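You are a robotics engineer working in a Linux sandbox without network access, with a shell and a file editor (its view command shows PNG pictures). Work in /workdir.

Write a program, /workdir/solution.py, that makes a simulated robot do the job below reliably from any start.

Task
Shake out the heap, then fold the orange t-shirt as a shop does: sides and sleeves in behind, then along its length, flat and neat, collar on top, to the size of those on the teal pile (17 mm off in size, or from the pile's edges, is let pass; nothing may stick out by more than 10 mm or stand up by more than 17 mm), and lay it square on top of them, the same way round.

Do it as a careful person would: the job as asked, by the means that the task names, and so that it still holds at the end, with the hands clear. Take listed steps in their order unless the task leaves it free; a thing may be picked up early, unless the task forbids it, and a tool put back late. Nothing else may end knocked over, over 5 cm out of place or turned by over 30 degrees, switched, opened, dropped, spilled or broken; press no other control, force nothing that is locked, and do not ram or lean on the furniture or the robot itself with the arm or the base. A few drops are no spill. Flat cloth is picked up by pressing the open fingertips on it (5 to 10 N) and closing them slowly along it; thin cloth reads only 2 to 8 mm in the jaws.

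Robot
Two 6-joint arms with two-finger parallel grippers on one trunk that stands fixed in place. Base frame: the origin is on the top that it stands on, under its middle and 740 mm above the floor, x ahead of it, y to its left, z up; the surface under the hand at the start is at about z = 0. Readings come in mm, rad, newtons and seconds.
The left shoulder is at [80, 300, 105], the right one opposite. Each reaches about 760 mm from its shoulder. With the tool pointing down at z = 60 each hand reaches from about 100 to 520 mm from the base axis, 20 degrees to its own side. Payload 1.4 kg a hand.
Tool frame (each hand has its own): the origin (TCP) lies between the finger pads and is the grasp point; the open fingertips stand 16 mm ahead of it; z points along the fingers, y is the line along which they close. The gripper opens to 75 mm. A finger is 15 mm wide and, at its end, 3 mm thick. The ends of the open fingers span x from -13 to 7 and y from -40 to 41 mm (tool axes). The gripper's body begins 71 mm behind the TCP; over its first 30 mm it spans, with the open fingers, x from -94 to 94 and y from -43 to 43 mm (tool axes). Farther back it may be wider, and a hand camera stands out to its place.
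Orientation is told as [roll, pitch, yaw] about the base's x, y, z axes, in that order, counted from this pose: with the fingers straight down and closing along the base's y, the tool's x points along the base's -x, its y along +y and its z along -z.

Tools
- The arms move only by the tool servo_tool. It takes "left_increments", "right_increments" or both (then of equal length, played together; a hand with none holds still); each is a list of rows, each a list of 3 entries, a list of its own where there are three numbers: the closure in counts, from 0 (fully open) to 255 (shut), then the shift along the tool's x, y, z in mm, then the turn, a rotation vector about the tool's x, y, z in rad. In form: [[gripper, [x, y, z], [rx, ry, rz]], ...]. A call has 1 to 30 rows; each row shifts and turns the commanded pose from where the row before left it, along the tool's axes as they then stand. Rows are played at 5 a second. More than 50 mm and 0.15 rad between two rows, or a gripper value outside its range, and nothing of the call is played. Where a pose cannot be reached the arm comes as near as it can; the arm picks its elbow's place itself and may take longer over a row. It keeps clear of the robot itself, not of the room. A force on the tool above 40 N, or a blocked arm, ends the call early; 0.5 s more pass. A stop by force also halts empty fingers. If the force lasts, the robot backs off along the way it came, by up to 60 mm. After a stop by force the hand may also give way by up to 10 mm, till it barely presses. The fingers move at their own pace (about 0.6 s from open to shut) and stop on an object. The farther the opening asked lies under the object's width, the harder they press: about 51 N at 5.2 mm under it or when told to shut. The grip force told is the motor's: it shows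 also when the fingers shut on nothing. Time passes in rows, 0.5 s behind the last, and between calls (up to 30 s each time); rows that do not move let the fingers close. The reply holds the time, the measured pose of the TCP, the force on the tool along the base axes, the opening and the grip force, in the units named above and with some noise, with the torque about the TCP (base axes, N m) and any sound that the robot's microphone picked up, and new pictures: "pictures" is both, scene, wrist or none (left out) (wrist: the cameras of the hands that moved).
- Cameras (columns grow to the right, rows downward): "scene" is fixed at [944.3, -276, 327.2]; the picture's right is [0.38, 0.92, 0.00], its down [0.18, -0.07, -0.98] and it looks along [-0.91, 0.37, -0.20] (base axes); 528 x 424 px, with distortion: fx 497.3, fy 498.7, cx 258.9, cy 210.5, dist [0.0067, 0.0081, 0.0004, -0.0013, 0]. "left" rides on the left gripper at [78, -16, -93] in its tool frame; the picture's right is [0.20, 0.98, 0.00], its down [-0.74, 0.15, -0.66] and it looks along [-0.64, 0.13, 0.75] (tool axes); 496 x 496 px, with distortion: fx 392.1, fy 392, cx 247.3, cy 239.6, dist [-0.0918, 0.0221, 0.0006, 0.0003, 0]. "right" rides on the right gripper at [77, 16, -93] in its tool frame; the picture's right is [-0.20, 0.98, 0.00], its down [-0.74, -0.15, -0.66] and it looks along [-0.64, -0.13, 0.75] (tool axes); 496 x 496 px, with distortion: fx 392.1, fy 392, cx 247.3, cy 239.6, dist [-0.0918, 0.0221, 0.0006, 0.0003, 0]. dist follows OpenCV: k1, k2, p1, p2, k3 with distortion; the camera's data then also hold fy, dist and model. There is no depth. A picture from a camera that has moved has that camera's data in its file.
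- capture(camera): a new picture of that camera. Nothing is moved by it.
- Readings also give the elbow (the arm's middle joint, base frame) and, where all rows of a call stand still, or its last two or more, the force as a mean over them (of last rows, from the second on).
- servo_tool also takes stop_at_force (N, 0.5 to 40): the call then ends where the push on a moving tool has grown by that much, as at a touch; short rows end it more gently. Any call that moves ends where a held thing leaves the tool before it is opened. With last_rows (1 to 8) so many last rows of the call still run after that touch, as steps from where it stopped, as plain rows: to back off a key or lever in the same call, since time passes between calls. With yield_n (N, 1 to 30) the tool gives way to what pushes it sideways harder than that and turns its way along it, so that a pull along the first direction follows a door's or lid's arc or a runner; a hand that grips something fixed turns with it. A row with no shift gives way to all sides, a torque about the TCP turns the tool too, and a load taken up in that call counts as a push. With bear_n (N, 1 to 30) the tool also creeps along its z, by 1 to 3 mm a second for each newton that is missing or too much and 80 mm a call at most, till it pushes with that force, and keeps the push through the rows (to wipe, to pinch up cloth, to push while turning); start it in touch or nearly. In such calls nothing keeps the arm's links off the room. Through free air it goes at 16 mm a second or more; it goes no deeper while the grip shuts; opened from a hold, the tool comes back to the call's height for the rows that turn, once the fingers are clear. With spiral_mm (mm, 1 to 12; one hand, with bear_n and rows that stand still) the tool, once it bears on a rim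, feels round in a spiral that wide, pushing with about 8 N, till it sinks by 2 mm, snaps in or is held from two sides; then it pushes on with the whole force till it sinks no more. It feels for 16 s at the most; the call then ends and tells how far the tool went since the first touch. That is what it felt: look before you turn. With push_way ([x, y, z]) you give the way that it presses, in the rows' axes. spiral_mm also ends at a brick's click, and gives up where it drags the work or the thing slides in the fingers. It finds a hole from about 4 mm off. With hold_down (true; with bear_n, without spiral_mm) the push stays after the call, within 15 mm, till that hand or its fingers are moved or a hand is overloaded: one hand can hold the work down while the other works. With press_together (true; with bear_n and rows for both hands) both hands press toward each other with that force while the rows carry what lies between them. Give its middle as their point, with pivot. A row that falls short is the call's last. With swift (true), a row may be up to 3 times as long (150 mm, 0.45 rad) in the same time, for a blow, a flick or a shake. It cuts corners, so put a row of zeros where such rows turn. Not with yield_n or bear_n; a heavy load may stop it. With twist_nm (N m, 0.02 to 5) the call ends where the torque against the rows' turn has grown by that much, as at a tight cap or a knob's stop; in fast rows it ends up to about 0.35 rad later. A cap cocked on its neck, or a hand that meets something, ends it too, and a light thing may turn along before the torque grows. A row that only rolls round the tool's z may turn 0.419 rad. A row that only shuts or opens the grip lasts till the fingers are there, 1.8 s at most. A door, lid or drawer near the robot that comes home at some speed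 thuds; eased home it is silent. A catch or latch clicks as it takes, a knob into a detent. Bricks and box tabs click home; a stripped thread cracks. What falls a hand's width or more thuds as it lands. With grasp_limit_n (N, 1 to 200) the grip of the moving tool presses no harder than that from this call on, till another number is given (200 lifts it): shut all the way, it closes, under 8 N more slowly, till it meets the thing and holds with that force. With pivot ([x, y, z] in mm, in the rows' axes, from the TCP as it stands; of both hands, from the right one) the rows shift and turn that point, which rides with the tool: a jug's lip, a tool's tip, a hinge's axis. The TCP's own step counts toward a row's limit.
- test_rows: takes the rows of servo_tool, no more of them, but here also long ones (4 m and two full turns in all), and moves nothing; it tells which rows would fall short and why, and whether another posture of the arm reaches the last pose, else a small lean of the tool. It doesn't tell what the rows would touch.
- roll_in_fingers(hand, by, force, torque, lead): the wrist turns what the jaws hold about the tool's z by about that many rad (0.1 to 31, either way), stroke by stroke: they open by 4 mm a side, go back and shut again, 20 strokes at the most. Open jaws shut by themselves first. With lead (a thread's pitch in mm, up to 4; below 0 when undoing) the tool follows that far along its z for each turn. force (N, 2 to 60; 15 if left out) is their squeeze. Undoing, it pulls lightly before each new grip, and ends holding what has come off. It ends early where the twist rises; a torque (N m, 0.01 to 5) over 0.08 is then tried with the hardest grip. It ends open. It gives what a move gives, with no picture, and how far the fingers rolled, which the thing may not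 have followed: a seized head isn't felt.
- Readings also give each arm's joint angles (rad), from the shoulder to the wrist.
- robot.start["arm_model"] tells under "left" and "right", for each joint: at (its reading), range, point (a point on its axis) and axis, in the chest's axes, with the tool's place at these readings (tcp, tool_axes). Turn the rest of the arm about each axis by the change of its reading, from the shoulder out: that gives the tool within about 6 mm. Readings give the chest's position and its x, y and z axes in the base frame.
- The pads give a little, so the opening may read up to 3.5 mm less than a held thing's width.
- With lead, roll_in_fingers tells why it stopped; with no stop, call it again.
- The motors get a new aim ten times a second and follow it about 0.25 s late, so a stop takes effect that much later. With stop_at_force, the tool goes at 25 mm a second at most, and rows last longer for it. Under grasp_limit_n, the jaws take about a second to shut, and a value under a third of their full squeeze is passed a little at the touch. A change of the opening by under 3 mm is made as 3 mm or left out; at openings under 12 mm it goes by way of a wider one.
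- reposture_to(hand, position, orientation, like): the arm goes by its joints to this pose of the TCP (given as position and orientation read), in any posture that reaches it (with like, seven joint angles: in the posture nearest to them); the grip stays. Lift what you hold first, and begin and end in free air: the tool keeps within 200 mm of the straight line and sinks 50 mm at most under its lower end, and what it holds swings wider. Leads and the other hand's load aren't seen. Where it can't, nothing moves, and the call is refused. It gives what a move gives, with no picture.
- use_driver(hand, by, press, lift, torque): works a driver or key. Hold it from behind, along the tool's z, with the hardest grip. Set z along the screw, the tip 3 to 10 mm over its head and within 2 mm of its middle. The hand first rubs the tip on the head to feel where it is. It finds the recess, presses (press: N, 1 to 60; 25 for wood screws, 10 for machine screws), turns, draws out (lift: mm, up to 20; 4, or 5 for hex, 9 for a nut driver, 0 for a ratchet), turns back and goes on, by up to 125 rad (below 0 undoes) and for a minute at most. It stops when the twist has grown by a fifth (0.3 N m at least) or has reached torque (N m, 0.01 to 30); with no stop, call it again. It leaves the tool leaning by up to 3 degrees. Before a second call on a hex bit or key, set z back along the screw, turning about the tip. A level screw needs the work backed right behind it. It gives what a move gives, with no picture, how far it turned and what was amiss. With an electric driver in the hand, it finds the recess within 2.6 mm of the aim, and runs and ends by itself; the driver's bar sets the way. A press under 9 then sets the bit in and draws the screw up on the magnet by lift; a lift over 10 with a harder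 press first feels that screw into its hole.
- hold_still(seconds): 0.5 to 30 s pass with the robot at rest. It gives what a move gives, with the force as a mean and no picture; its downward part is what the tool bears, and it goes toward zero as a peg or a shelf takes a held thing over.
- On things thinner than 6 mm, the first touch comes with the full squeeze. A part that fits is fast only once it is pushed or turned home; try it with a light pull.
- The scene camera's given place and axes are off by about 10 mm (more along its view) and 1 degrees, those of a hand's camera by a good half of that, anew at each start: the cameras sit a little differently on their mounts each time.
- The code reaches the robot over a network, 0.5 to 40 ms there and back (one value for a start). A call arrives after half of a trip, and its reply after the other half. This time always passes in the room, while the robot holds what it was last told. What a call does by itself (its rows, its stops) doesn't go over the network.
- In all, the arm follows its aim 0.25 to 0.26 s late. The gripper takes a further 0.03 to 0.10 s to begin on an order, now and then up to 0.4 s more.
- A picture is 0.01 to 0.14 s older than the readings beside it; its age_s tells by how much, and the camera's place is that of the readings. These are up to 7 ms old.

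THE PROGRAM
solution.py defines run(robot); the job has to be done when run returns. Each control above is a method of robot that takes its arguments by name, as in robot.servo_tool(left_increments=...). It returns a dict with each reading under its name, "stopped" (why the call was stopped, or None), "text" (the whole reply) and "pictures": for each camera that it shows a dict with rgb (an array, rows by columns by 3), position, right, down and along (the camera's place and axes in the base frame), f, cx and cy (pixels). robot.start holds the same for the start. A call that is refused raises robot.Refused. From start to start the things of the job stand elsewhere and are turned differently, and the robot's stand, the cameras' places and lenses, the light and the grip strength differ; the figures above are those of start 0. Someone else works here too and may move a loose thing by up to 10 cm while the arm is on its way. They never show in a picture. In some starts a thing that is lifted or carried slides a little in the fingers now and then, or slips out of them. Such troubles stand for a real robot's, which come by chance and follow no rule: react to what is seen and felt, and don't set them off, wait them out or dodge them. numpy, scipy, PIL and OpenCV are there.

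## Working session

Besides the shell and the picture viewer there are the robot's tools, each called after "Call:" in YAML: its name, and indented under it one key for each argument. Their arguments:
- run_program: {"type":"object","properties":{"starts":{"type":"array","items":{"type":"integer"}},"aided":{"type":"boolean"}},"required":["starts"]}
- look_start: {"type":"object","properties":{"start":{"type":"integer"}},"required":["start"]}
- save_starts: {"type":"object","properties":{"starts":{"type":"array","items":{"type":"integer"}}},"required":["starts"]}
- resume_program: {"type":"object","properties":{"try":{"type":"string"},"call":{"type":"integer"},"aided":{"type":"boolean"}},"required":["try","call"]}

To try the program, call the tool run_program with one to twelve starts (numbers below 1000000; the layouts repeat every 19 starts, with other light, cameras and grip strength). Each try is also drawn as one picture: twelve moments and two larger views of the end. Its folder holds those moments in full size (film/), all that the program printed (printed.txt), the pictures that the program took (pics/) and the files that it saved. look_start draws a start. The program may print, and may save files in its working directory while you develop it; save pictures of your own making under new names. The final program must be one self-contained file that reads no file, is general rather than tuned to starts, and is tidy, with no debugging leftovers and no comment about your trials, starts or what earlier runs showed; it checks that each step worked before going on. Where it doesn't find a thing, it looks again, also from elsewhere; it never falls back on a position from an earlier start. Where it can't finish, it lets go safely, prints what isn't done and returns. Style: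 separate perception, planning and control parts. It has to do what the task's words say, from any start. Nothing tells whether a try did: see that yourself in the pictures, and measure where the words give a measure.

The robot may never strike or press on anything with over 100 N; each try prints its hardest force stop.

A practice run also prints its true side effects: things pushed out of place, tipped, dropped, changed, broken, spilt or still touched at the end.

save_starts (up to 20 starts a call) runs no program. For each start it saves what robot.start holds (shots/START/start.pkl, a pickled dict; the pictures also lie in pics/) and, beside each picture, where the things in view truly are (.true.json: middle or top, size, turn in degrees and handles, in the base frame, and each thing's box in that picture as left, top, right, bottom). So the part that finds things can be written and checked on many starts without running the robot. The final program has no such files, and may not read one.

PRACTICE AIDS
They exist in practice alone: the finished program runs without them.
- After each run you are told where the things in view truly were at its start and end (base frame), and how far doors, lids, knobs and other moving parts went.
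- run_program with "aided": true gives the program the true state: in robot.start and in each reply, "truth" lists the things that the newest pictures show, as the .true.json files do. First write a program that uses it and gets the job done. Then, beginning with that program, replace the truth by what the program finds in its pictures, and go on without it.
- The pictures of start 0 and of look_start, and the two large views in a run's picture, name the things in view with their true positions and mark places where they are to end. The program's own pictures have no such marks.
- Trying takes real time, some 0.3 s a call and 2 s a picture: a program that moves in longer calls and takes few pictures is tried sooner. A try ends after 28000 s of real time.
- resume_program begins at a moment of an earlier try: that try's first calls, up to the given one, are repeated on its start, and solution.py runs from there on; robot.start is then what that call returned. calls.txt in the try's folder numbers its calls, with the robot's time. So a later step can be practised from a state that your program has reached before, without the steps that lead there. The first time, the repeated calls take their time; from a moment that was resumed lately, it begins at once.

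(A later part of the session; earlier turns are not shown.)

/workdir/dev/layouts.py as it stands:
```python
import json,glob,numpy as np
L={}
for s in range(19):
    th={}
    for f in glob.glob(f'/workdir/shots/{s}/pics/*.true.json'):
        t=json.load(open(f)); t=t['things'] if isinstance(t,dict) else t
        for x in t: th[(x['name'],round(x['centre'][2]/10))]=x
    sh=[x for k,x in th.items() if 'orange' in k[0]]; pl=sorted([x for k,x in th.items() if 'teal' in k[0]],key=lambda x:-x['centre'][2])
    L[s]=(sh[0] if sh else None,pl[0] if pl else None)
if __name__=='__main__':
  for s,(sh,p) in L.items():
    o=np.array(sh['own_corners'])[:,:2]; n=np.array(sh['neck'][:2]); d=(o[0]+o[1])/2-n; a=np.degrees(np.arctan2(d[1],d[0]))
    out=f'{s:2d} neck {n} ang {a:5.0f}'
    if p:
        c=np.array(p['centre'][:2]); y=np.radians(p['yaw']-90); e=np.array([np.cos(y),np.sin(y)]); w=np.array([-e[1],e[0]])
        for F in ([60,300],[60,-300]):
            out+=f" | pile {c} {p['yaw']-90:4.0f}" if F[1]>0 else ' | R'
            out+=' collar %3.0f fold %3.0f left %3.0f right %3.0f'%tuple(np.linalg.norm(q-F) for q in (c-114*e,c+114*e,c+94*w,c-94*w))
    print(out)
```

```bash
cd /workdir && cat dev/prim8.py dev/prim9.py dev/e19.py dev/mk.sh; python3 dev/layouts.py
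```

```text
def tilted(d, h, g, q, tilt):
    tool = d.arms[h].true_pose(q[h])[1]; s = np.sign(tool[:2, 1] @ g.outward)
    return [(TOOL_Y, s * lifted(g.outward * np.cos(tilt), -np.sin(tilt)), 200), (TOOL_Z, tool[:, 2], 20)]
def grab2(d, eyes, grips, line, courses, force=7., tilt=.2, lead=8., rows=8):
    cost, q = plan_grips(d.postures, grips, line, courses, d.aim); say('plan cost', cost)
    if q is None: raise Trouble('no plan')
    P = d.postures; wishes = {h: tilted(d, h, g, q, tilt) for h, g in grips.items()}
    a, _, _ = P.solve({h: Goal(g.middle() + 75 * UP, wishes[h]) for h, g in grips.items()}, {**d.aim, **q})
    d.travel({h: a[h] for h in grips}, {h: g.opening for h, g in grips.items()}, lowest=90)
    ok = d.follow({h: [Goal(g.middle() + z * UP, wishes[h], g.opening) for z in (55, 40, 28, 22)] for h, g in grips.items()})
    fix = {h: 0.7 * (g.middle() - d.pose(h)[0]) * [1, 1, 0] for h, g in grips.items()}
    shares = np.r_[1, np.linspace(1, 0, rows + 1)[1:], 0]
    paths, miss, _ = P.follow({h: [Goal(g.middle(s) + fix[h] - lifted(g.outward * lead * (s < 1), 0), wishes[h], g.opening * s) for s in shares] for h, g in grips.items()}, d.aim)
    press = {h: [(d.arms[h].pressing(x, force), w) for x, w in paths[h]] for h in grips}
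    ok &= d.play({h: [((paths[h][0][0] + d.aim[h]) / 2, paths[h][0][1])] + paths[h][:1] + press[h][:1] * 2 for h in grips}, 'both')
    landed = {}
    for h, g in grips.items():
        tip, tool = d.pose(h); landed[h] = tip[:2] - g.outward * d.width(h) / 2; e = landed[h] - g.point
        say('   landed', h, 'out', round(e @ g.outward, 1), 'side', round(cross(lifted(g.outward, 0), lifted(e, 0))[2], 1), 'tipz', round(tip[2], 1), 'level', round(tool[2, 1], 3))
    ok &= d.play({h: press[h][1:] for h in grips}, 'both')
    shift = {h: d.pose(h)[0][:2] - landed[h] for h in grips}
    say('   shift', shift, 'miss', miss, ok, [d.width(h) for h in grips])
    return landed, shift
def transfer2(d, eyes, f, L, W, pile, inset=18., span=40, margin=6, edge=12., us=255., close=226., power=1.6, back=(40, 5), lean=.6, tilt=.2, force=8., wide=45, zend=60):
    """f: u from the neck points to the closed end; pile: u from its collar edge."""
    side = dict(zip(HANDS, (1, -1))); v = W / 2 - inset
    grips = {h: Grip(f.world([edge - margin + span, -sg * v]), -f.axes[0], span, 4) for h, sg in side.items()}
    sw = wrap(pile.angle - f.angle - np.pi); hang = L - (edge - margin + span); H = 42 + hang + 35; ue = close - hang
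    def course(h, start, k):
        y = side[h] * (v + 1); a, b = f.world([110, 0]), pile.world([us, 0])
        out = [Waypoint(np.r_[start + (f.world([110, -y]) - start) * t, 8 + (H - 8) * t]) for t in np.linspace(0, 1, k + 1)[1:]]
        out += [Waypoint(lifted(Frame(a + t * (b - a), pile.angle - sw * (1 - t)).world([0, y]), H), sw * t) for t in np.linspace(0, 1, k + 1)[1:]]
        z0 = 42 + hang
        out += [Waypoint(lifted(pile.world([us, y]), H + t * (z0 - H)), sw) for t in np.linspace(0, 1, k // 3 + 1)[1:]]
        for t in np.linspace(0, np.pi / 2, 5 * k // 3 + 1)[1:]:
            s, c = np.sin(t), np.cos(t); r = (s ** power + abs(c) ** power) ** (-1 / power)
            out.append(Waypoint(lifted(pile.world([us + (ue - us) * s * r, y]), zend + (z0 - zend) * c * r), sw, lifted(np.tan(lean * s) * pile.axes[0], -1)))
        return out
    grab2(d, eyes, grips, f.axes[1], {h: course(h, g.point, 3) for h, g in grips.items()}, force, tilt); tell(d, f, 'open pinched')
    C = {h: carrying(d.pose(h)[1], f.axes[1], course(h, d.pose(h)[0][:2], 12)) for h in HANDS}
    for a, b in ((0, 12), (12, 28), (28, 38), (38, 48)):
        d.follow({h: C[h][a:b] for h in HANDS}, 'both'); tell(d, pile, 'carry%d tips %s' % (b, [np.r_[pile.local(d.pose(h)[0]), d.pose(h)[0][2]].round() for h in HANDS]))
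        say('      neck z', [x['neck'][2] for x in things(d.reply)], [x['centre'] for x in things(d.reply)], [d.width(h) for h in HANDS])
    let_go(d, list(HANDS), -pile.axes[0], wide, back)
    eyes.park(*HANDS)
def pat2(d, eyes, points, z=3., high=45., force=6., opening=20., hands=HANDS):
    costs = {h: sum(min(free_posture(d, h, lifted(p, z))[1], 100) for p in points) for h in hands}
    h = min(costs, key=costs.get); path = []
    for p in points:
        low, cost = free_posture(d, h, lifted(p, z))
        if cost > 40: say('   skip pat', p, cost); continue
        tool = d.arms[h].true_pose(low)[1]; wishes = [(TOOL_Y, tool[:, 1], 60), (TOOL_Z, tool[:, 2], 20)]
        near, mid, top = (d.postures.solve({h: Goal(lifted(p, z + k), wishes)}, {h: low})[0][h] for k in (6, high * .45, high))
        press = d.arms[h].pressing(low, force)
        path += [(q, opening) for q in (top, top, mid, near, press, press, mid, top)]
    d.travel({h: path[0][0]}, {h: opening}, lowest=z + high + 25)
    d.play({h: path})
    return h
def spread(d, eyes, grips, force=6., tilt=-.03, rows=8, high=45):
    line = next(iter(grips.values())).outward; line = np.array([-line[1], line[0]])
    cost, q = plan_grips(d.postures, grips, line, {h: [Waypoint(g.middle(0))] for h, g in grips.items()}, d.aim); say('spread cost', cost)
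    if q is None: return
    P = d.postures; wishes = {h: tilted(d, h, g, q, tilt) for h, g in grips.items()}
    a, _, _ = P.solve({h: Goal(g.middle(0) + (high + 20) * UP, wishes[h]) for h, g in grips.items()}, {**d.aim, **q})
    d.travel({h: a[h] for h in grips}, {h: 0 for h in grips}, lowest=high + 20 + max(g.z for g in grips.values()))
    shares = np.r_[0, 0, np.linspace(0, 1, rows + 1)[1:], 1]
    paths, miss, _ = P.follow({h: [Goal(g.middle(0) + z * UP, wishes[h], 0) for z in (high, high * .6, high * .3, 5)] + [Goal(g.middle(s), wishes[h], g.opening * s) for s in shares] + [Goal(g.middle() + z * UP, wishes[h], g.opening) for z in (10, 30, high + 15)] for h, g in grips.items()}, d.aim)
    d.play({h: paths[h][:4] + [(d.arms[h].pressing(x, force), w) for x, w in paths[h][4:-3]] + paths[h][-3:] for h in grips})
SIDE = {'left': 1, 'right': -1}
@dataclass
class Hold:
    """Both hands at the sides of the cloth: the middle between them, the way ahead, and how the jaws stand."""
    middle: np.ndarray
    angle: float
    half: float
    lean: float
    roll: float = 0.
    opening: float = 0.
    def goal(self, h):
        ahead, inward = lifted(heading(self.angle), 0), -SIDE[h] * lifted(heading(self.angle + np.pi / 2), 0)
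        z = np.sin(self.lean) * inward - np.cos(self.lean) * UP; y = np.cos(self.lean) * inward + np.sin(self.lean) * UP
        return Goal(self.middle - self.half * inward, [(TOOL_Z, z, 50), (TOOL_Y, -SIDE[h] * (np.cos(self.roll) * y - np.sin(self.roll) * ahead), 50)], self.opening)
def courses(holds): return {h: [k.goal(h) for k in holds] for h in HANDS}
def tween(a, b, n):
    return [Hold(*(x + t * (y - x) for x, y in zip(vars(a).values(), vars(b).values()))) for t in np.linspace(0, 1, n + 1)[1:]]
def first_posture(P, hold):
    seeds = {h: np.r_[P.arms[h].seed(hold.goal(h).tip, .3)[:4], .8, .3] for h in HANDS}
    return P.solve({h: hold.goal(h) for h in HANDS}, seeds, stay=1., rounds=40)
def swing(pivot, angle, half, radius, z0, z1, rolls, leans, power=2., height=None):
    out = []
    for t, roll, lean in zip(np.linspace(*rolls[:2], len(leans)), np.linspace(*rolls[2:], len(leans)), leans):
        c, s = np.cos(t), np.sin(t); r = (abs(c) ** power + abs(s) ** power) ** (-1 / power)
        out.append(Hold(lifted(pivot + radius * c * r * heading(angle), z0 + (z1 - z0) * s * r), angle, half, lean, roll))
    return out[1:]
def jaw_hold(centre, angle, low_half, z, lean, opening, roll=0.):
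    """The hold at which the lower fingertips are low_half from the middle, at height z."""
    return Hold(lifted(centre, z + opening / 2 * np.sin(lean)), angle, low_half - opening / 2 * np.cos(lean), lean, roll, opening)
def low_tips(d, centre, angle):
    out = []
    for h in HANDS:
        tip, tool = d.pose(h); low = tip - np.sign(tool[2, 1]) * tool[:, 1] * d.width(h) / 2
        out.append(np.r_[Frame(centre, angle).local(low), low[2], d.width(h)].round(1).tolist())
    return out
def scoop(d, centre, angle, W, lean=.95, depth=20., opening=60., force=2., gap=14., z=1., pics='both'):
    P = d.postures; at = lambda s, k: jaw_hold(centre, angle, W / 2 - s, z + k, lean, opening)
    q, miss, cost = first_posture(P, at(-gap, 70)); say('scoop', miss, cost)
    d.travel(q, dict.fromkeys(HANDS, opening), lowest=90)
    d.follow(courses([at(-gap, k) for k in (45, 25, 10, 2)]))
    paths, miss, _ = P.follow(courses([at(s, 0) for s in np.r_[-gap, np.linspace(-gap, depth, 8), depth]]), d.aim)
    d.play({h: [(d.arms[h].pressing(x, force), w) for x, w in paths[h]] for h in HANDS}, pics); say('   low', low_tips(d, centre, angle))
    k = at(depth, 4); shut = Hold(k.middle, angle, k.half, lean)
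    d.follow(courses([k, k] + tween(k, shut, 5) + [shut]), pics); say('   shut', low_tips(d, centre, angle))
    return shut
def slide_out(d, k, opening=26., out=55., pics='both'):
    wide = Hold(k.middle + opening / 2 * np.sin(k.lean) * UP, k.angle, k.half - opening / 2 * np.cos(k.lean), k.lean, k.roll, opening)
    away = Hold(wide.middle + 4 * UP, k.angle, wide.half + out, k.lean, k.roll, opening)
    d.follow(courses(tween(k, wide, 2) + [wide]), pics)
    d.follow(courses(tween(wide, away, 6) + tween(away, Hold(away.middle + 70 * UP, k.angle, away.half + 10, k.lean, k.roll, opening), 2)), pics)
def scoop(d, centre, angle, W, lean=.95, depth=22., opening=56., force=2., gap=14., z=1., bite=20., pics='both'):
    P = d.postures; at = lambda s, k: jaw_hold(centre, angle, W / 2 - s, z + k, lean, opening)
    q, miss, cost = first_posture(P, at(-gap - 10, 70)); say('scoop', miss, cost)
    d.travel(q, dict.fromkeys(HANDS, opening), lowest=90)
    d.follow(courses([at(-gap, k) for k in (45, 25, 10, 2)]))
    paths, miss, _ = P.follow(courses([at(s, 0) for s in np.r_[-gap, np.linspace(-gap, depth, 8), depth]]), d.aim)
    d.play({h: [(d.arms[h].pressing(x, force), w) for x, w in paths[h]] for h in HANDS}, pics); say('   low', low_tips(d, centre, angle), W / 2)
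    k = at(depth, 3); shut = Hold(lifted(centre, 20), angle, W / 2 - depth - 3, lean); taut = Hold(lifted(centre, 26), angle, W / 2 - bite, lean)
    d.follow(courses([k] + tween(k, shut, 6) + [shut] + tween(shut, taut, 2)), pics); say('   shut', low_tips(d, centre, angle))
    return taut
def hem_flip(d, eyes, f, L, W, uc=30., drag=100., to=20., H=150., bite=18., depth=22., zend=30., out={}):
    k = scoop(d, f.world([L - uc, 0]), f.angle, W, bite=bite, depth=depth); tell(d, f, 'hem scooped')
    a, b = L - uc + drag, drag + to + uc; piv, R = f.world([(a + b) / 2, 0]), (a - b) / 2
    far = Hold(lifted(f.world([a, 0]), 30), f.angle, k.half, 1.)
    up = swing(piv, f.angle, k.half, R, 30, H, (0, np.pi / 2, 0, 1.7), np.linspace(1, 1.3, 13))
    down = swing(piv, f.angle, k.half, R, zend, H, (np.pi / 2, np.pi, 1.7, np.pi - .15), np.linspace(1.3, 1.05, 15))
    for name, holds in (('drag', tween(k, far, 7)), ('up', up), ('down', down)):
        d.follow(courses(holds), 'both'); tell(d, f, 'hem ' + name)
    say('   end', low_tips(d, f.origin, f.angle)); slide_out(d, down[-1], **out); eyes.park(*HANDS)
def lay(d, eyes, f, L, W, goal, uc=45., bite=18., depth=22., close=226., over=8., zend=24., out={}):
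    a = wrap(f.angle - np.pi); R = L - uc; zt = 42
    k = scoop(d, f.world([uc, 0]), a, W, bite=bite, depth=depth); tell(d, f, 'scooped'); half = k.half
    up = swing(f.world([L - 30, 0]), a, half, R - 30, 26, R + 45, (0, np.pi / 2, 0, 1.1), np.linspace(.95, 1.2, 13))
    top = Hold(lifted(goal.world([close + over, 0]), zt + R + 25), goal.angle, half, 1.35, np.pi / 2)
    down = swing(goal.world([close + over, 0]), goal.angle, half, R + over, zt + zend, zt + R, (np.pi / 2, np.pi, np.pi / 2, np.pi - .1), np.linspace(1.35, 1.2, 19), 1.8)
    for name, holds in (('up', up), ('over', tween(up[-1], top, 12)), ('down1', down[:9]), ('down2', down[9:])):
        d.follow(courses(holds), 'both'); tell(d, goal, name)
    say('   end', low_tips(d, goal.origin, goal.angle), 'want', close - R, half); slide_out(d, down[-1], **out); eyes.park(*HANDS)
def first_part(d, eyes, shirt, P):
    for sg in (1, -1):
        h, name = HANDS[sg < 0], 'm%d' % (1 + (sg < 0))
        w = fold_side(d, eyes, shirt, sg, h, name, line_v=90., at=.25, z1=14 if sg > 0 else 22, H=50, du=-15, bulge=20, span=29, back=(30, 15), wide=34)
        keep = (lambda uv: uv[:, 1] < 50) if sg > 0 else (lambda uv: np.abs(uv[:, 1]) < 58)
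        V = [eyes.look_at(h, shirt.world([u, 20 * sg]), 1) for u in (110, 340)]
        shirt = refit(V, shirt, keep); x = things(d.reply)[0]
        W = [k[sg > 0] for k in widths(V, shirt)]
        line = np.polyfit((20, 60, 120, 200, 280, 350, 420), W, 1)
        pts = [[u, np.polyval(line, u) - 12 * sg] for u in np.linspace(415, 30, 8)] + [[100, 15 * sg], [120, -35 * sg], [160, -5 * sg]]
        pat2(d, eyes, [shirt.world(p) for p in pts], hands=[h], high=45 if sg > 0 else 55)
        V = [eyes.look_at(h, shirt.world([u, 0]), 1) for u in (110, 340)]; eyes.park(h)
        shirt = refit(V, shirt, keep)
        draw(V, shirt, name); y = things(d.robot.capture(camera='scene'))[0]
        say('RESULT', START, name, w, x['top_z'], y['top_z'], W, [k[sg > 0] for k in widths(V, shirt)])
    f, L, W = measure(V, shirt, 6); t = TopView(V, f, (L - 40, L - 15), (-150, 150), 5, 1.); c = t.v[t.blob(ORANGE).mean(0) > .5]
    say('RESULT strip', L, W, 'hem', c[0], c[-1]); f = Frame(f.origin, f.angle + (c[0] + c[-1]) / 2 / L)
    say('STAGE1 at call', NCALL[0], f.origin, f.angle)
    hem_flip(d, eyes, f, L, c[-1] - c[0], **P['hem'])
    f, L, W = packet(d, eyes, Frame(f.world([100, 0]), f.angle), 'packet')
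    goal = Frame(np.array([375., -235]), f.angle + wrap(np.pi + .15 - f.angle - .5) + .5)
    slide2(d, 'right', Frame(f.world([L / 2, 0]), f.angle), goal)
    eyes.park('right')
    home = pile_now(d, eyes, np.array([330., 400]))
    pile = move_pile(d, eyes, home, Frame(np.array([335., 55]), np.clip(home.angle, 0.05, .2)), 20); eyes.park(*HANDS)
    say('STAGE2 at call', NCALL[0])
def packet(d, eyes, f, name, z=12):
    V = [eyes.look_at('right', f.world([110, 0]), 1)]; eyes.park('right'); f, L, W = measure(V, f, z); f, L, W = measure(V, f, z)
    draw(V, f, name, z + 3, (-80, 320), (-200, 200)); say('RESULT', name, f.origin, f.angle, L, W); tell(d, f, 'RESULT ' + name)
    return f, L, W
def second_part(d, eyes, P):
    f = Frame(np.array([375., -235]), np.pi + .05); f = Frame(f.world([-110, 0]), f.angle)
    f, L, W = packet(d, eyes, f, 'turned')
    pile = pile_now(d, eyes, np.array([335., 55])); eyes.park('left')
    collar = Frame(pile.world([-114.5, 0]), pile.angle)
    lay(d, eyes, f, L, W, collar, **P['lay'])
    V = [eyes.look_at('left', pile.origin, 1)]; draw(V, collar, 'laid', 55, (-80, 320), (-200, 200)); tell(d, collar, 'RESULT laid')
    pat2(d, eyes, [collar.world([u, v]) for u, vs in ((205, (-70, 70)), (130, (70, -70)), (45, (-70, 0, 70))) for v in vs], z=52, high=60, hands=['left'])
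    moved = pile_now(d, eyes, pile.origin); draw([eyes.view('left')], collar, 'patted', 55, (-80, 320), (-200, 200)); tell(d, collar, 'RESULT patted'); say('RESULT pile moved', pile.local(moved.origin), moved.angle - pile.angle)
    eyes.park(*HANDS)
def run(robot):
    d, eyes, shirt = setup(robot)
    P = {2: dict(hem=dict(), lay=dict()),
         5: dict(hem=dict(bite=14, depth=18), lay=dict(bite=14, depth=18)),
         12: dict(hem=dict(bite=14, H=130), lay=dict(bite=14, uc=55)),
         17: dict(hem=dict(uc=24, bite=20, depth=26), lay=dict(bite=18, depth=26, uc=38))}[START]
    if robot.start['clock'] == 0: first_part(d, eyes, shirt, P)
    second_part(d, eyes, P)
#!/bin/bash
cd /workdir; cat src/a_head.py src/b_percept.py src/b2_plan.py src/c_control.py src/d_survey.py src/x_dev.py "$@" > solution.py; python3 -m py_compile solution.py; date
 0 neck [88. 53.] ang   -12 | pile [335. 462.]  -14 collar 251 fold 408 left 391 right 262 | R collar 807 fold 830 left 904 right 717
 1 neck [ 99. -95.] ang     3 | pile [360. 358.]  -18 collar 213 fold 409 left 361 right 273 | R collar 719 fold 745 left 817 right 630
 2 neck [ 85. -32.] ang     2 | pile [337. 416.]  -14 collar 220 fold 398 left 364 right 255 | R collar 762 fold 790 left 861 right 675
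 3 neck [ 256. -502.] ang    45 | pile [250.  57.]   42 collar 336 fold 321 left 215 right 402 | R collar 300 fold 513 left 445 right 383
 4 neck [ 88. -35.] ang     1 | pile [257. 483.]  -19 collar 238 fold 338 left 355 right 191 | R collar 825 fold 806 left 901 right 714
 5 neck [74.  0.] ang     2 | pile [352. 366.]    2 collar 189 fold 412 left 330 right 297 | R collar 686 fold 783 left 813 right 644
 6 neck [ 94. -74.] ang     0 | pile [396. 424.]   -1 collar 255 fold 466 left 402 right 336 | R collar 759 fold 851 left 885 right 713
 7 neck [73. 37.] ang    -5 | pile [357. 452.]  -11 collar 254 fold 429 left 399 right 285 | R collar 796 fold 837 left 901 right 716
 8 neck [98. 29.] ang    -9 | pile [388. 449.]  -24 collar 297 fold 444 left 435 right 297 | R collar 826 fold 825 left 912 right 724
 9 neck [75. 24.] ang    -4 | pile [272. 439.]   35 collar 140 fold 367 left 268 right 273 | R collar 684 fold 860 left 831 right 713
10 neck [  95. -104.] ang     9 | pile [302. 387.]  -27 collar 197 fold 345 left 332 right 199 | R collar 752 fold 722 left 822 right 635
11 neck [ 98. -86.] ang    -0 | pile [375. 354.]   20 collar 208 fold 432 left 317 right 349 | R collar 649 fold 811 left 794 right 664
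12 neck [92. 14.] ang    -6 | pile [400. 511.]  -17 collar 336 fold 483 left 475 right 335 | R collar 875 fold 898 left 973 right 786
13 neck [102. -46.] ang    -5 | pile [292. 377.]  -12 collar 157 fold 348 left 303 right 213 | R collar 711 fold 738 left 809 right 622
14 neck [ 131. -165.] ang     3 | pile [386. 287.]    8 collar 215 fold 439 left 323 right 355 | R collar 610 fold 746 left 749 right 599
15 neck [ 83. -57.] ang     4 | pile [339. 419.]   32 collar 192 fold 416 left 303 right 331 | R collar 683 fold 865 left 831 right 719
16 neck [ 354. -511.] ang    58 | pile [219.  76.]   60 collar 338 fold 250 left 193 right 362 | R collar 295 fold 522 left 430 right 407
17 neck [79. -3.] ang     1 | pile [344. 417.]  -18 collar 232 fold 401 left 375 right 256 | R collar 772 fold 787 left 865 right 677
18 neck [ 343. -491.] ang    55 | pile [215.  96.]   41 collar 287 fold 273 left 163 right 350 | R collar 329 fold 529 left 476 right 391
```

View /workdir/start0/pics/000_scene.png

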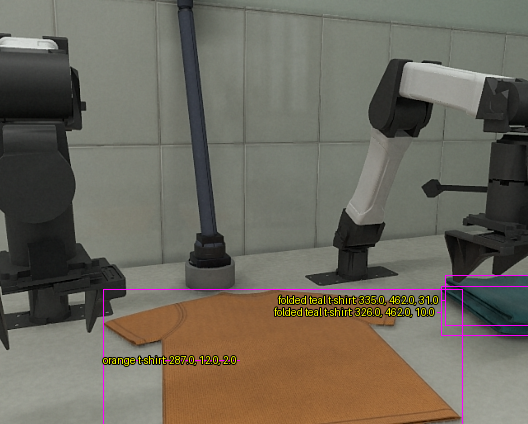

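```bash
cd /workdir && for s in 12 17; do echo == $s; sed -n '/RESULT strip/,/RESULT packet own/p' runs/026_start$s/log.txt | cut -c1-230; done; ls runs/026_start12/pics | tr '\n' ' '
```

```text
== 12
RESULT strip 431.7588285413522 170.0 hem -86.0 84.0
STAGE1 at call 37 [76.6  5.3] -0.10085709845201174
scoop 0.0009055438456432728 0.08107567526237411
  [38] travel<scoop       t=100.4 real=319 l aim[485.6  57.1  93.8] off[ 0.5  0.5 -3.1] z[ -8 -81 -59] F[-1.6 -0.3 -1.1] w=55.9 
  [38] travel<scoop       t=100.4 real=319 r aim[ 467.  -127.4   93.8] off[-1.4 -3.8 -0.6] z[  9  81 -58] F[-2.  -0.5  0.2] w=55.9 
  [39] follow<scoop       t=101.7 real=320 l aim[484.6  47.2  25.8] off[4.4 2.2 6.6] z[ -7 -81 -58] F[0.7 0.2 0.8] w=55.9 
  [39] follow<scoop       t=101.7 real=320 r aim[ 468.  -117.4   25.8] off[ 2.8 -0.   7. ] z[  9  81 -58] F[-0.3 -0.6  1.6] w=55.9 
  [40] scoop<hem_flip     t=104.3 real=330 l aim[480.   15.   12.2] off[11.  10.3 12.5] z[ -5 -79 -61] F[1.1 2.9 3. ] w=55.9 
  [40] scoop<hem_flip     t=104.3 real=330 r aim[469.4 -85.   13.5] off[1.8 1.1 8.7] z[  9  79 -60] F[-0.1 -0.6  2.9] w=55.9 
   low [[8.5, 78.7, 2.6, 55.9], [-0.2, -65.9, -0.1, 55.9]] 85.0
  [41] follow<scoop       t=106.9 real=354 l aim[483.4  35.5  26. ] off[ 1.5  0.  -1. ] z[ -7 -81 -59] F[-1.7  0.5  0.6] w=3.6 
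  [41] follow<scoop       t=106.9 real=354 r aim[ 469.1 -105.8   26. ] off[-0.1  0.6 -2.9] z[  8  80 -59] F[-0.3  0.3  0.2] w=3.9 
   shut [[1.5, 72.2, 23.5, 3.6], [-0.2, -71.6, 21.5, 3.9]]
hem scooped own [[421, 57, 11], [421, -61, 19], [94, 65, 18], [73, -31, 12]] neck [9. 3.] top 33.0 open 0.49 {}
  [42] follow<hem_flip    t=108.9 real=371 l aim[582.9  25.4  30. ] off[-0.5 -1.7  7.5] z[  5 -86 -52] F[-1.3  0.7 -0.1] w=3.6 
  [42] follow<hem_flip    t=108.9 real=371 r aim[ 568.6 -115.8   30. ] off[-2.3  2.3  0.2] z[ 10  83 -55] F[-4.   0.1  0.7] w=3.9 
hem drag own [[496, 57, 4], [518, -59, 30], [172, 40, 18], [157, -58, 12]] neck [ 91. -27.] top 43.0 open 0.49 {}
  [43] follow<hem_flip    t=112.6 real=404 l aim[407.9  43.1 130. ] off[ 2.1  1.  -2.4] z[-10 -95 -29] F[ 1.3 -0.2  0.7] w=3.4 
  [43] follow<hem_flip    t=112.6 real=404 r aim[393.6 -98.1 130. ] off[ 1.8 -1.8 -3.2] z[ 10  95 -28] F[ 1.8 -0.6 -0.5] w=3.7 
hem up own [[367, 43, 191], [324, -56, 141], [172, 42, 18], [163, -56, 12]] neck [ 96. -32.] top 200.0 open 0.34 {}
  [44] follow<hem_flip    t=116.1 real=437 l aim[232.9  60.8  30. ] off[1.4 0.1 2.5] z[ -1 -87 -49] F[-0.6  1.   0.6] w=3.4 
  [44] follow<hem_flip    t=116.1 real=437 r aim[218.8 -80.3  30. ] off[ 0.1 -0.4  1. ] z[ -7  86 -50] F[-1.  -0.5  0.9] w=3.7 
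hem down own [[144, 44, 30], [130, -62, 23], [171, 43, 11], [163, -55, 6]] neck [ 96. -32.] top 44.0 open 0.29 {}
   end [[151.0, 72.0, 31.0, 3.4], [149.7, -72.3, 29.5, 3.7]]
  [45] follow<slide_out   t=117.3 real=447 l aim[232.3  54.4  41.3] off[-0.9  2.2 -4.4] z[ -2 -87 -50] F[ 0.   0.2 -1. ] w=26.0 
  [45] follow<slide_out   t=117.3 real=447 r aim[219.4 -73.9  41.2] off[ 1.  -0.7 -1.8] z[ -7  88 -46] F[ 0.9  0.5 -0.2] w=25.3 
  [46] follow<slide_out   t=119.8 real=463 l aim[239.  118.8 115.2] off[-0.4 -0.2 -3.6] z[ -5 -77 -63] F[ 0.3  0.3 -1. ] w=26.0 
  [46] follow<slide_out   t=119.8 real=463 r aim[ 213.  -138.4  115.3] off[-3.7  0.1 -1.9] z[-14  74 -66] F[-0.6 -1.2 -1.4] w=25.3 
  [47] travel<park        t=124.0 real=466 l aim[283.1 405.9 195. ] off[ 0.6 -1.4 -1.6] z[ 22  10 -97] F[-1.2 -0.3 -1.6] w=74.5 
  [47] travel<park        t=124.0 real=466 r aim[ 282.8 -403.7  195. ] off[-0.5  2.1 -0.3] z[ 20  -8 -98] F[-1.4  0.8 -1. ] w=75.0 
  [48] travel<look_from   t=126.6 real=470 r aim[259.4 -40.3 277.6] off[ 1.8  0.4 -0.9] z[  3  46 -89] F[ 0.5 -0.2 -1.1] w=75.0 
  [49] travel<park        t=129.0 real=472 r aim[ 282.8 -403.7  195. ] off[1.7 0.4 1.2] z[ 18  -8 -98] F[ 0.8 -0.8  0.7] w=75.0 
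RESULT packet [157.3 -25.9] 0.03456872762098197 238.74721950818906 191.0
RESULT packet own [[63, 84, 18], [41, -45, 26], [96, 54, 13], [74, -44, 8]] neck [ 11. -11.] top 38.0 open 0.3 {}
== 17
RESULT strip 432.53177462007864 180.0 hem -90.0 88.0
STAGE1 at call 37 [70.9 -6.3] 0.013109313888412227
scoop 0.0009768126250743062 0.08693900351567689
  [38] travel<scoop       t=99.5 real=301 l aim[478.1  95.8  93.8] off[-0.5 -1.3  2.7] z[  0 -81 -59] F[-1.8  0.4 -0.3] w=55.8 
  [38] travel<scoop       t=99.5 real=301 r aim[480.6 -97.6  93.8] off[-0.4  0.9 -2. ] z[ -1  81 -59] F[-2.7  0.5 -0.5] w=55.8 
  [39] follow<scoop       t=100.8 real=302 l aim[478.2  85.8  25.8] off[2.1 3.2 8.4] z[  2 -81 -59] F[-0.3  0.   1. ] w=55.8 
  [39] follow<scoop       t=100.8 real=302 r aim[480.5 -87.6  25.8] off[ 2.7 -1.2  5.3] z[  0  81 -58] F[-0.6 -0.5  0.4] w=55.8 
  [40] scoop<hem_flip     t=103.2 real=311 l aim[484.3  63.4  23.6] off[0. 0. 0.] z[  4 -80 -60] F[-1.  -0.1  0.5] w=55.8 FAIL stopped in row 10 (right hand): the force on the tool passed its limit at 40 N (the readings are from a
  [40] scoop<hem_flip     t=103.2 real=311 r aim[485.9 -68.4  23.4] off[0. 0. 0.] z[  1  79 -61] F[ 0.1 -1.3  2.6] w=55.4 FAIL stopped in row 10 (right hand): the force on the tool passed its limit at 40 N (the readings are from a
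   low [[6.0, 81.2, 1.4, 55.8], [5.2, -84.4, 1.4, 55.4]] 89.0
  [41] follow<scoop       t=105.8 real=333 l aim[478.5  68.1  26. ] off[-1.   0.9 -3.4] z[  1 -81 -59] F[ 0.7  0.3 -0.4] w=3.3 
  [41] follow<scoop       t=105.8 real=333 r aim[480.3 -69.9  26. ] off[ 1.   0.1 -1.1] z[  0  81 -59] F[-0.1  0.6 -0.6] w=3.6 
   shut [[-1.0, 70.9, 21.3, 3.3], [1.0, -69.9, 23.4, 3.6]]
hem scooped own [[418, 63, 9], [415, -57, 10], [93, 61, 17], [89, -53, 7]] neck [10. -1.] top 37.0 open 0.51 {}
  [42] follow<hem_flip    t=108.0 real=352 l aim[578.4  69.4  30. ] off[ -7.6   0.4 -16.5] z[ 10 -83 -54] F[ 1.5 -0.9 -1.4] w=3.3 
  [42] follow<hem_flip    t=108.0 real=352 r aim[580.2 -68.6  30. ] off[ 1.9 -0.1  3.2] z[  7  84 -54] F[-2.7 -0.5 -0.2] w=3.6 
hem drag own [[533, 55, 42], [506, -56, 8], [203, 86, 17], [192, -28, 7]] neck [116.  29.] top 63.0 open 0.5 {}
  [43] follow<hem_flip    t=112.0 real=393 l aim[396.2  67.  150. ] off[-0.6  1.1 -6. ] z[  1 -96 -28] F[ 0.6  0.7 -1. ] w=3.3 
  [43] follow<hem_flip    t=112.0 real=393 r aim[398. -71. 150.] off[ 0.9 -1.9 -5.5] z[ -2  96 -28] F[ 2.7 -1.   0.8] w=3.6 
hem up own [[303, 60, 100], [328, -50, 141], [221, 89, 17], [205, -23, 7]] neck [132.  37.] top 162.0 open 0.34 {}
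  [44] follow<hem_flip    t=115.5 real=421 l aim[214.   64.6  30. ] off[-1.7  0.   2.3] z[  3 -85 -52] F[0.1 1.2 0.4] w=3.3 
  [44] follow<hem_flip    t=115.5 real=421 r aim[215.8 -73.4  30. ] off[ 0.  -1.2  1.6] z[ -1  85 -53] F[0.4 0.2 0.3] w=3.6 
hem down own [[150, 45, 29], [134, -50, 14], [220, 89, 12], [205, -23, 6]] neck [132.  37.] top 41.0 open 0.29 {}
   end [[141.9, 69.9, 31.0, 3.3], [143.6, -71.1, 30.1, 3.6]]
  [45] follow<slide_out   t=116.6 real=432 l aim[214.   58.1  41.3] off[-1.1  1.9 -0.7] z[  4 -86 -50] F[-0.9  0.3  0. ] w=25.7 
  [45] follow<slide_out   t=116.6 real=432 r aim[215.7 -66.9  41.2] off[-1.3 -3.1 -2.6] z[ -3  87 -50] F[-1.5  0.3  0.7] w=25.7 
  [46] follow<slide_out   t=119.0 real=445 l aim[213.4 122.8 115.3] off[-1.5  0.6 -0.9] z[ -3 -75 -66] F[-1.5  0.2 -1. ] w=25.7 
  [46] follow<slide_out   t=119.0 real=445 r aim[ 216.7 -131.6  115.3] off[-1.6 -0.6 -1.7] z[ -8  73 -68] F[-0.3  0.1 -1.6] w=25.7 
  [47] travel<park        t=123.2 real=449 l aim[282.4 416.4 204.6] off[ 0.2 -1.4  0.5] z[ 31  15 -94] F[-0.1 -0.3 -0.8] w=74.6 
  [47] travel<park        t=123.2 real=449 r aim[ 283.  -404.1  198.3] off[ 0.   0.8 -0.6] z[ 25  -9 -96] F[-0.9  0.7 -0.9] w=74.6 
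  [48] travel<look_from   t=125.8 real=453 r aim[249.  -33.8 278.4] off[-0.1 -2.4 -2.5] z[  5  48 -88] F[-0.9  0.5 -0.4] w=74.6 
  [49] travel<park        t=128.2 real=455 r aim[ 283.  -404.1  198.3] off[3.  2.3 2.1] z[ 25  -9 -96] F[-0.1 -0.4  1.4] w=74.6 
RESULT packet [185.    9.3] 0.0016321619714158141 223.90003863503338 206.0
RESULT packet own [[24, 38, 18], [21, -65, 11], [105, 78, 13], [91, -36, 6]] neck [17. 23.] top 37.0 open 0.3 {}
000_left.json 000_left.png 000_right.json 000_right.png 000_scene.json 000_scene.png 002_left.json 002_left.png 005_left.json 005_left.png 006_left.json 006_left.png 007_left.json 007_left.png 011_left.json 011_left.png 012_left.json 012_left.png 022_left.json 022_left.png 023_left.json 023_left.png 026_scene.json 026_scene.png 027_right.json 027_right.png 029_right.json 029_right.png 030_right.json 030_right.png 032_right.json 032_right.png 036_right.json 036_right.png 037_right.json 037_right.png 047_right.json 047_right.png 048_right.json 048_right.png 051_scene.json 051_scene.png 054_left.json 054_left.png 054_right.json 054_right.png 054_scene.json 054_scene.png 055_left.json 055_left.png 055_right.json 055_right.png 055_scene.json 055_scene.png 056_left.json 056_left.png 056_right.json 056_right.png 056_scene.json 056_scene.png 057_left.json 057_left.png 057_right.json 057_right.png 057_scene.json 057_scene.png 058_left.json 058_left.png 058_right.json 058_right.png 058_scene.json 058_scene.png 059_left.json 059_left.png 059_right.json 059_right.png 059_scene.json 059_scene.png 060_left.json 060_left.png 060_right.json 060_right.png 060_scene.json 060_scene.png 062_right.json 062_right.png 073_left.json 073_left.png 079_left.json 079_left.png 082_left.json 082_left.png 082_scene.json 082_scene.png 084_left.json 084_left.png 086_right.json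 086_right.png 089_left.json 089_left.png 094_left.json 094_left.png 094_right.json 094_right.png 094_scene.json 094_scene.png 095_left.json 095_left.png 095_right.json 095_right.png 095_scene.json 095_scene.png 096_left.json 096_left.png 096_right.json 096_right.png 096_scene.json 096_scene.png 097_left.json 097_left.png 097_right.json 097_right.png 097_scene.json 097_scene.png 098_left.json 098_left.png 098_right.json 098_right.png 098_scene.json 098_scene.png 099_left.json 099_left.png 099_right.json 099_right.png 099_scene.json 099_scene.png 100_left.json 100_left.png 100_right.json 100_right.png 100_scene.json 100_scene.png 101_left.json 101_left.png 101_right.json 101_right.png 101_scene.json 101_scene.png 103_left.json 103_left.png 109_left.json 109_left.png 
```

```bash
cd /workdir && cat dev/p5.py dev/load.py dev/layouts.py dev/sheet.py dev/crop.py; ls cache; cat runs/026_start2/calls.txt | head -5; ls runs/026_start2
```

```text
exec(open('/workdir/dev/load.py').read()); exec(open('/workdir/dev/prim9.py').read())
s,arms,views,shirt=load_survey('/workdir/runs/006_start12')
np.set_printoptions(precision=2, suppress=True, linewidth=200)
P=Postures(arms)
def check(name,holds,verbose=False):
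    q,miss,cost=first_posture(P,holds[0]); out=[]
    for k in holds:
        q,miss,cost=P.solve({h:k.goal(h) for h in HANDS},q)
        dev=[[np.degrees(np.arccos(np.clip(arms[h].true_pose(q[h])[1]@a@w,-1,1))) for a,w,_ in k.goal(h).wishes] for h in HANDS]
        out.append((miss,dev))
        if verbose: print(k.middle.round(),'%.1f'%miss,np.round(dev).ravel(),q['left'],q['right'])
    D=np.array([np.ravel(d) for _,d in out])
    print(name,'miss %.1f'%max(m for m,_ in out),'start',D[0].round(),'max',D.max(0).round(),'end',D[-1].round())
def hem(o,a,drag,verbose=False):
    f=Frame(np.array(o,float),np.radians(a)); R=185
    h0=Hold(lifted(f.world([420,0]),28),f.angle,65,.95); piv=f.world([235+drag,0])
    H=[h0]+tween(h0,Hold(lifted(f.world([420+drag,0]),35),f.angle,65,1.),3)+swing(piv,f.angle,65,R,35,170,(0,np.pi/2,0,np.pi/2),np.linspace(1,1.3,6))+swing(piv,f.angle,65,R,35,170,(np.pi/2,np.pi,np.pi/2,np.pi-.2),np.linspace(1.3,1,6))
    check(f'hem {o} {a} {drag}',H,verbose)
hem((65,0),0,100,True)
for o,a in (((65,0),0),((75,-40),0),((80,-100),3),((110,-165),3),((75,50),-12)):
    for drag in (40,80,120): hem(o,a,drag)
def lay(c,a,pc,pa,verbose=False):
    f=Frame(np.array(c,float),np.radians(a)); p=Frame(np.array(pc,float),np.radians(pa)); R=180
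    h0=Hold(lifted(f.world([68,0]),28),f.angle,62,.95)
    H=[h0]+swing(f.world([-112,0]),f.angle,62,R,28,200,(0,np.pi/2,0,np.pi/2),np.linspace(.95,1.35,6))
    top=Hold(lifted(p.world([112,0]),240),p.angle,62,1.35,np.pi/2); H+=tween(H[-1],top,5)+swing(p.world([112,0]),p.angle,62,R,62,225,(np.pi/2,np.pi,np.pi/2,np.pi-.1),np.linspace(1.35,1.15,7))
    check(f'lay {c} {a} {pc} {pa}',H,verbose)
lay((370,-200),0,(330,60),0,True)
for pc in ((300,30),(330,60),(360,80),(360,120),(400,100)):
    for pa in (-15,0,15): lay((370,-200),0,pc,pa)
import sys,pickle,os
src=''.join(open('/workdir/src/'+f).read() for f in('a_head.py','b_percept.py','b2_plan.py','c_control.py','d_survey.py'))
exec(src)
np.set_printoptions(precision=1, suppress=True, linewidth=200)
def load_survey(run):
    s,V,e,sh,f=pickle.load(open(run+'/survey.pkl','rb'))
    arms={h:Arm(s['arm_model'][h],np.array(s['chest position'])) for h in HANDS}
    for h in HANDS: arms[h].errors=e[h]
    views=[]
    for rgb,lab,lens,dist,given,post,h in V:
        v=View.__new__(View);v.rgb,v.labels,v.lens,v.distortion,v.given,v.posture,v.arm=rgb,lab,lens,dist,given,post,arms[h];views.append(v)
    return s,arms,views,Frame(*sh)
import json,glob,numpy as np
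L={}
for s in range(19):
    th={}
    for f in glob.glob(f'/workdir/shots/{s}/pics/*.true.json'):
        t=json.load(open(f)); t=t['things'] if isinstance(t,dict) else t
        for x in t: th[(x['name'],round(x['centre'][2]/10))]=x
    sh=[x for k,x in th.items() if 'orange' in k[0]]; pl=sorted([x for k,x in th.items() if 'teal' in k[0]],key=lambda x:-x['centre'][2])
    L[s]=(sh[0] if sh else None,pl[0] if pl else None)
if __name__=='__main__':
  for s,(sh,p) in L.items():
    o=np.array(sh['own_corners'])[:,:2]; n=np.array(sh['neck'][:2]); d=(o[0]+o[1])/2-n; a=np.degrees(np.arctan2(d[1],d[0]))
    out=f'{s:2d} neck {n} ang {a:5.0f}'
    if p:
        c=np.array(p['centre'][:2]); y=np.radians(p['yaw']-90); e=np.array([np.cos(y),np.sin(y)]); w=np.array([-e[1],e[0]])
        for F in ([60,300],[60,-300]):
            out+=f" | pile {c} {p['yaw']-90:4.0f}" if F[1]>0 else ' | R'
            out+=' collar %3.0f fold %3.0f left %3.0f right %3.0f'%tuple(np.linalg.norm(q-F) for q in (c-114*e,c+114*e,c+94*w,c-94*w))
    print(out)
import sys,glob,os
from PIL import Image,ImageDraw
def sheet(files,out='/workdir/tmp.png',cols=4,w=400):
    ims=[Image.open(f).convert('RGB') for f in files]
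    ims=[i.resize((w,int(i.height*w/i.width)),Image.LANCZOS) for i in ims]
    h=max(i.height for i in ims);rows=(len(ims)+cols-1)//cols
    W=Image.new('RGB',(w*min(cols,len(ims)),h*rows))
    for k,(i,f) in enumerate(zip(ims,files)):
        ImageDraw.Draw(i).text((3,3),os.path.basename(f)[:-4],fill=(255,255,0))
        W.paste(i,((k%cols)*w,(k//cols)*h))
    W.save(out)
if __name__=='__main__':
    sheet(sys.argv[3:],cols=int(sys.argv[1]),w=int(sys.argv[2]))
import sys, cv2, numpy as np
# crop.py COLS SCALE files: crops round the orange
cols, S, fs = int(sys.argv[1]), float(sys.argv[2]), sys.argv[3:]
T = []
for f in fs:
    im = cv2.imread(f); b, g, r = im.astype(float).transpose(2, 0, 1)
    m = ((r - b) / (r + g + b + 15) > .26) & (r > 55); m = cv2.morphologyEx(m.astype(np.uint8), cv2.MORPH_OPEN, np.ones((3, 3)))
    y, x = np.nonzero(m); cy, cx = ((y.min() + y.max()) // 2, (x.min() + x.max()) // 2) if len(y) else (212, 264)
    W = 1880 // cols; H = int(W * .62)
    c = cv2.resize(cv2.getRectSubPix(im, (int(W / S), int(H / S)), (float(cx), float(cy))), (W, H), interpolation=cv2.INTER_CUBIC)
    cv2.putText(c, f.split('/')[1][-7:] + ' ' + f.split('/')[-1][:-4], (3, 14), 0, .5, (0, 255, 255)); T.append(c)
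T += [T[0] * 0] * (-len(T) % cols)
cv2.imwrite('tmp.png', np.vstack([np.hstack(T[i:i + cols]) for i in range(0, len(T), cols)]))
1.pkl
12.pkl
13.pkl
14.pkl
16.pkl
17.pkl
2.pkl
21.pkl
24.pkl
3.pkl
4.pkl
5.pkl
6.pkl
1 1.4 s servo_tool
2 3.5 s servo_tool
3 4.7 s servo_tool
4 5.8 s servo_tool
5 7.8 s servo_tool
calls.txt
film
film.png
laid.png
log.txt
m1.png
m2.png
packet.png
patted.png
pics
printed.txt
solution.py
turned.png
```

```bash
cd /workdir && ls runs/026_start2/pics | tr '\n' ' '; python3 dev/sheet.py 4 1600 $(ls runs/026_start2/pics/*_scene.png | tail -12)
```

```text
000_left.json 000_left.png 000_right.json 000_right.png 000_scene.json 000_scene.png 002_left.json 002_left.png 004_left.json 004_left.png 006_left.json 006_left.png 007_left.json 007_left.png 011_left.json 011_left.png 012_left.json 012_left.png 022_left.json 022_left.png 023_left.json 023_left.png 026_scene.json 026_scene.png 027_right.json 027_right.png 029_right.json 029_right.png 030_right.json 030_right.png 032_right.json 032_right.png 036_right.json 036_right.png 037_right.json 037_right.png 047_right.json 047_right.png 048_right.json 048_right.png 051_scene.json 051_scene.png 054_left.json 054_left.png 054_right.json 054_right.png 054_scene.json 054_scene.png 055_left.json 055_left.png 055_right.json 055_right.png 055_scene.json 055_scene.png 056_left.json 056_left.png 056_right.json 056_right.png 056_scene.json 056_scene.png 057_left.json 057_left.png 057_right.json 057_right.png 057_scene.json 057_scene.png 058_left.json 058_left.png 058_right.json 058_right.png 058_scene.json 058_scene.png 059_left.json 059_left.png 059_right.json 059_right.png 059_scene.json 059_scene.png 060_left.json 060_left.png 060_right.json 060_right.png 060_scene.json 060_scene.png 062_right.json 062_right.png 073_left.json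 073_left.png 078_left.json 078_left.png 078_scene.json 078_scene.png 080_left.json 080_left.png 083_left.json 083_left.png 083_scene.json 083_scene.png 085_left.json 085_left.png 087_right.json 087_right.png 090_left.json 090_left.png 095_left.json 095_left.png 095_right.json 095_right.png 095_scene.json 095_scene.png 096_left.json 096_left.png 096_right.json 096_right.png 096_scene.json 096_scene.png 097_left.json 097_left.png 097_right.json 097_right.png 097_scene.json 097_scene.png 098_left.json 098_left.png 098_right.json 098_right.png 098_scene.json 098_scene.png 099_left.json 099_left.png 099_right.json 099_right.png 099_scene.json 099_scene.png 100_left.json 100_left.png 100_right.json 100_right.png 100_scene.json 100_scene.png 101_left.json 101_left.png 101_right.json 101_right.png 101_scene.json 101_scene.png 102_left.json 102_left.png 102_right.json 102_right.png 102_scene.json 102_scene.png 104_left.json 104_left.png 110_left.json 110_left.png 
```

```bash
cd /workdir && python3 dev/crop.py 4 1.6 runs/026_start2/pics/{051,054,055,056,057,058,059,095,096,097,098,099,100,101,102}_scene.png
```

```text
(no output)
```

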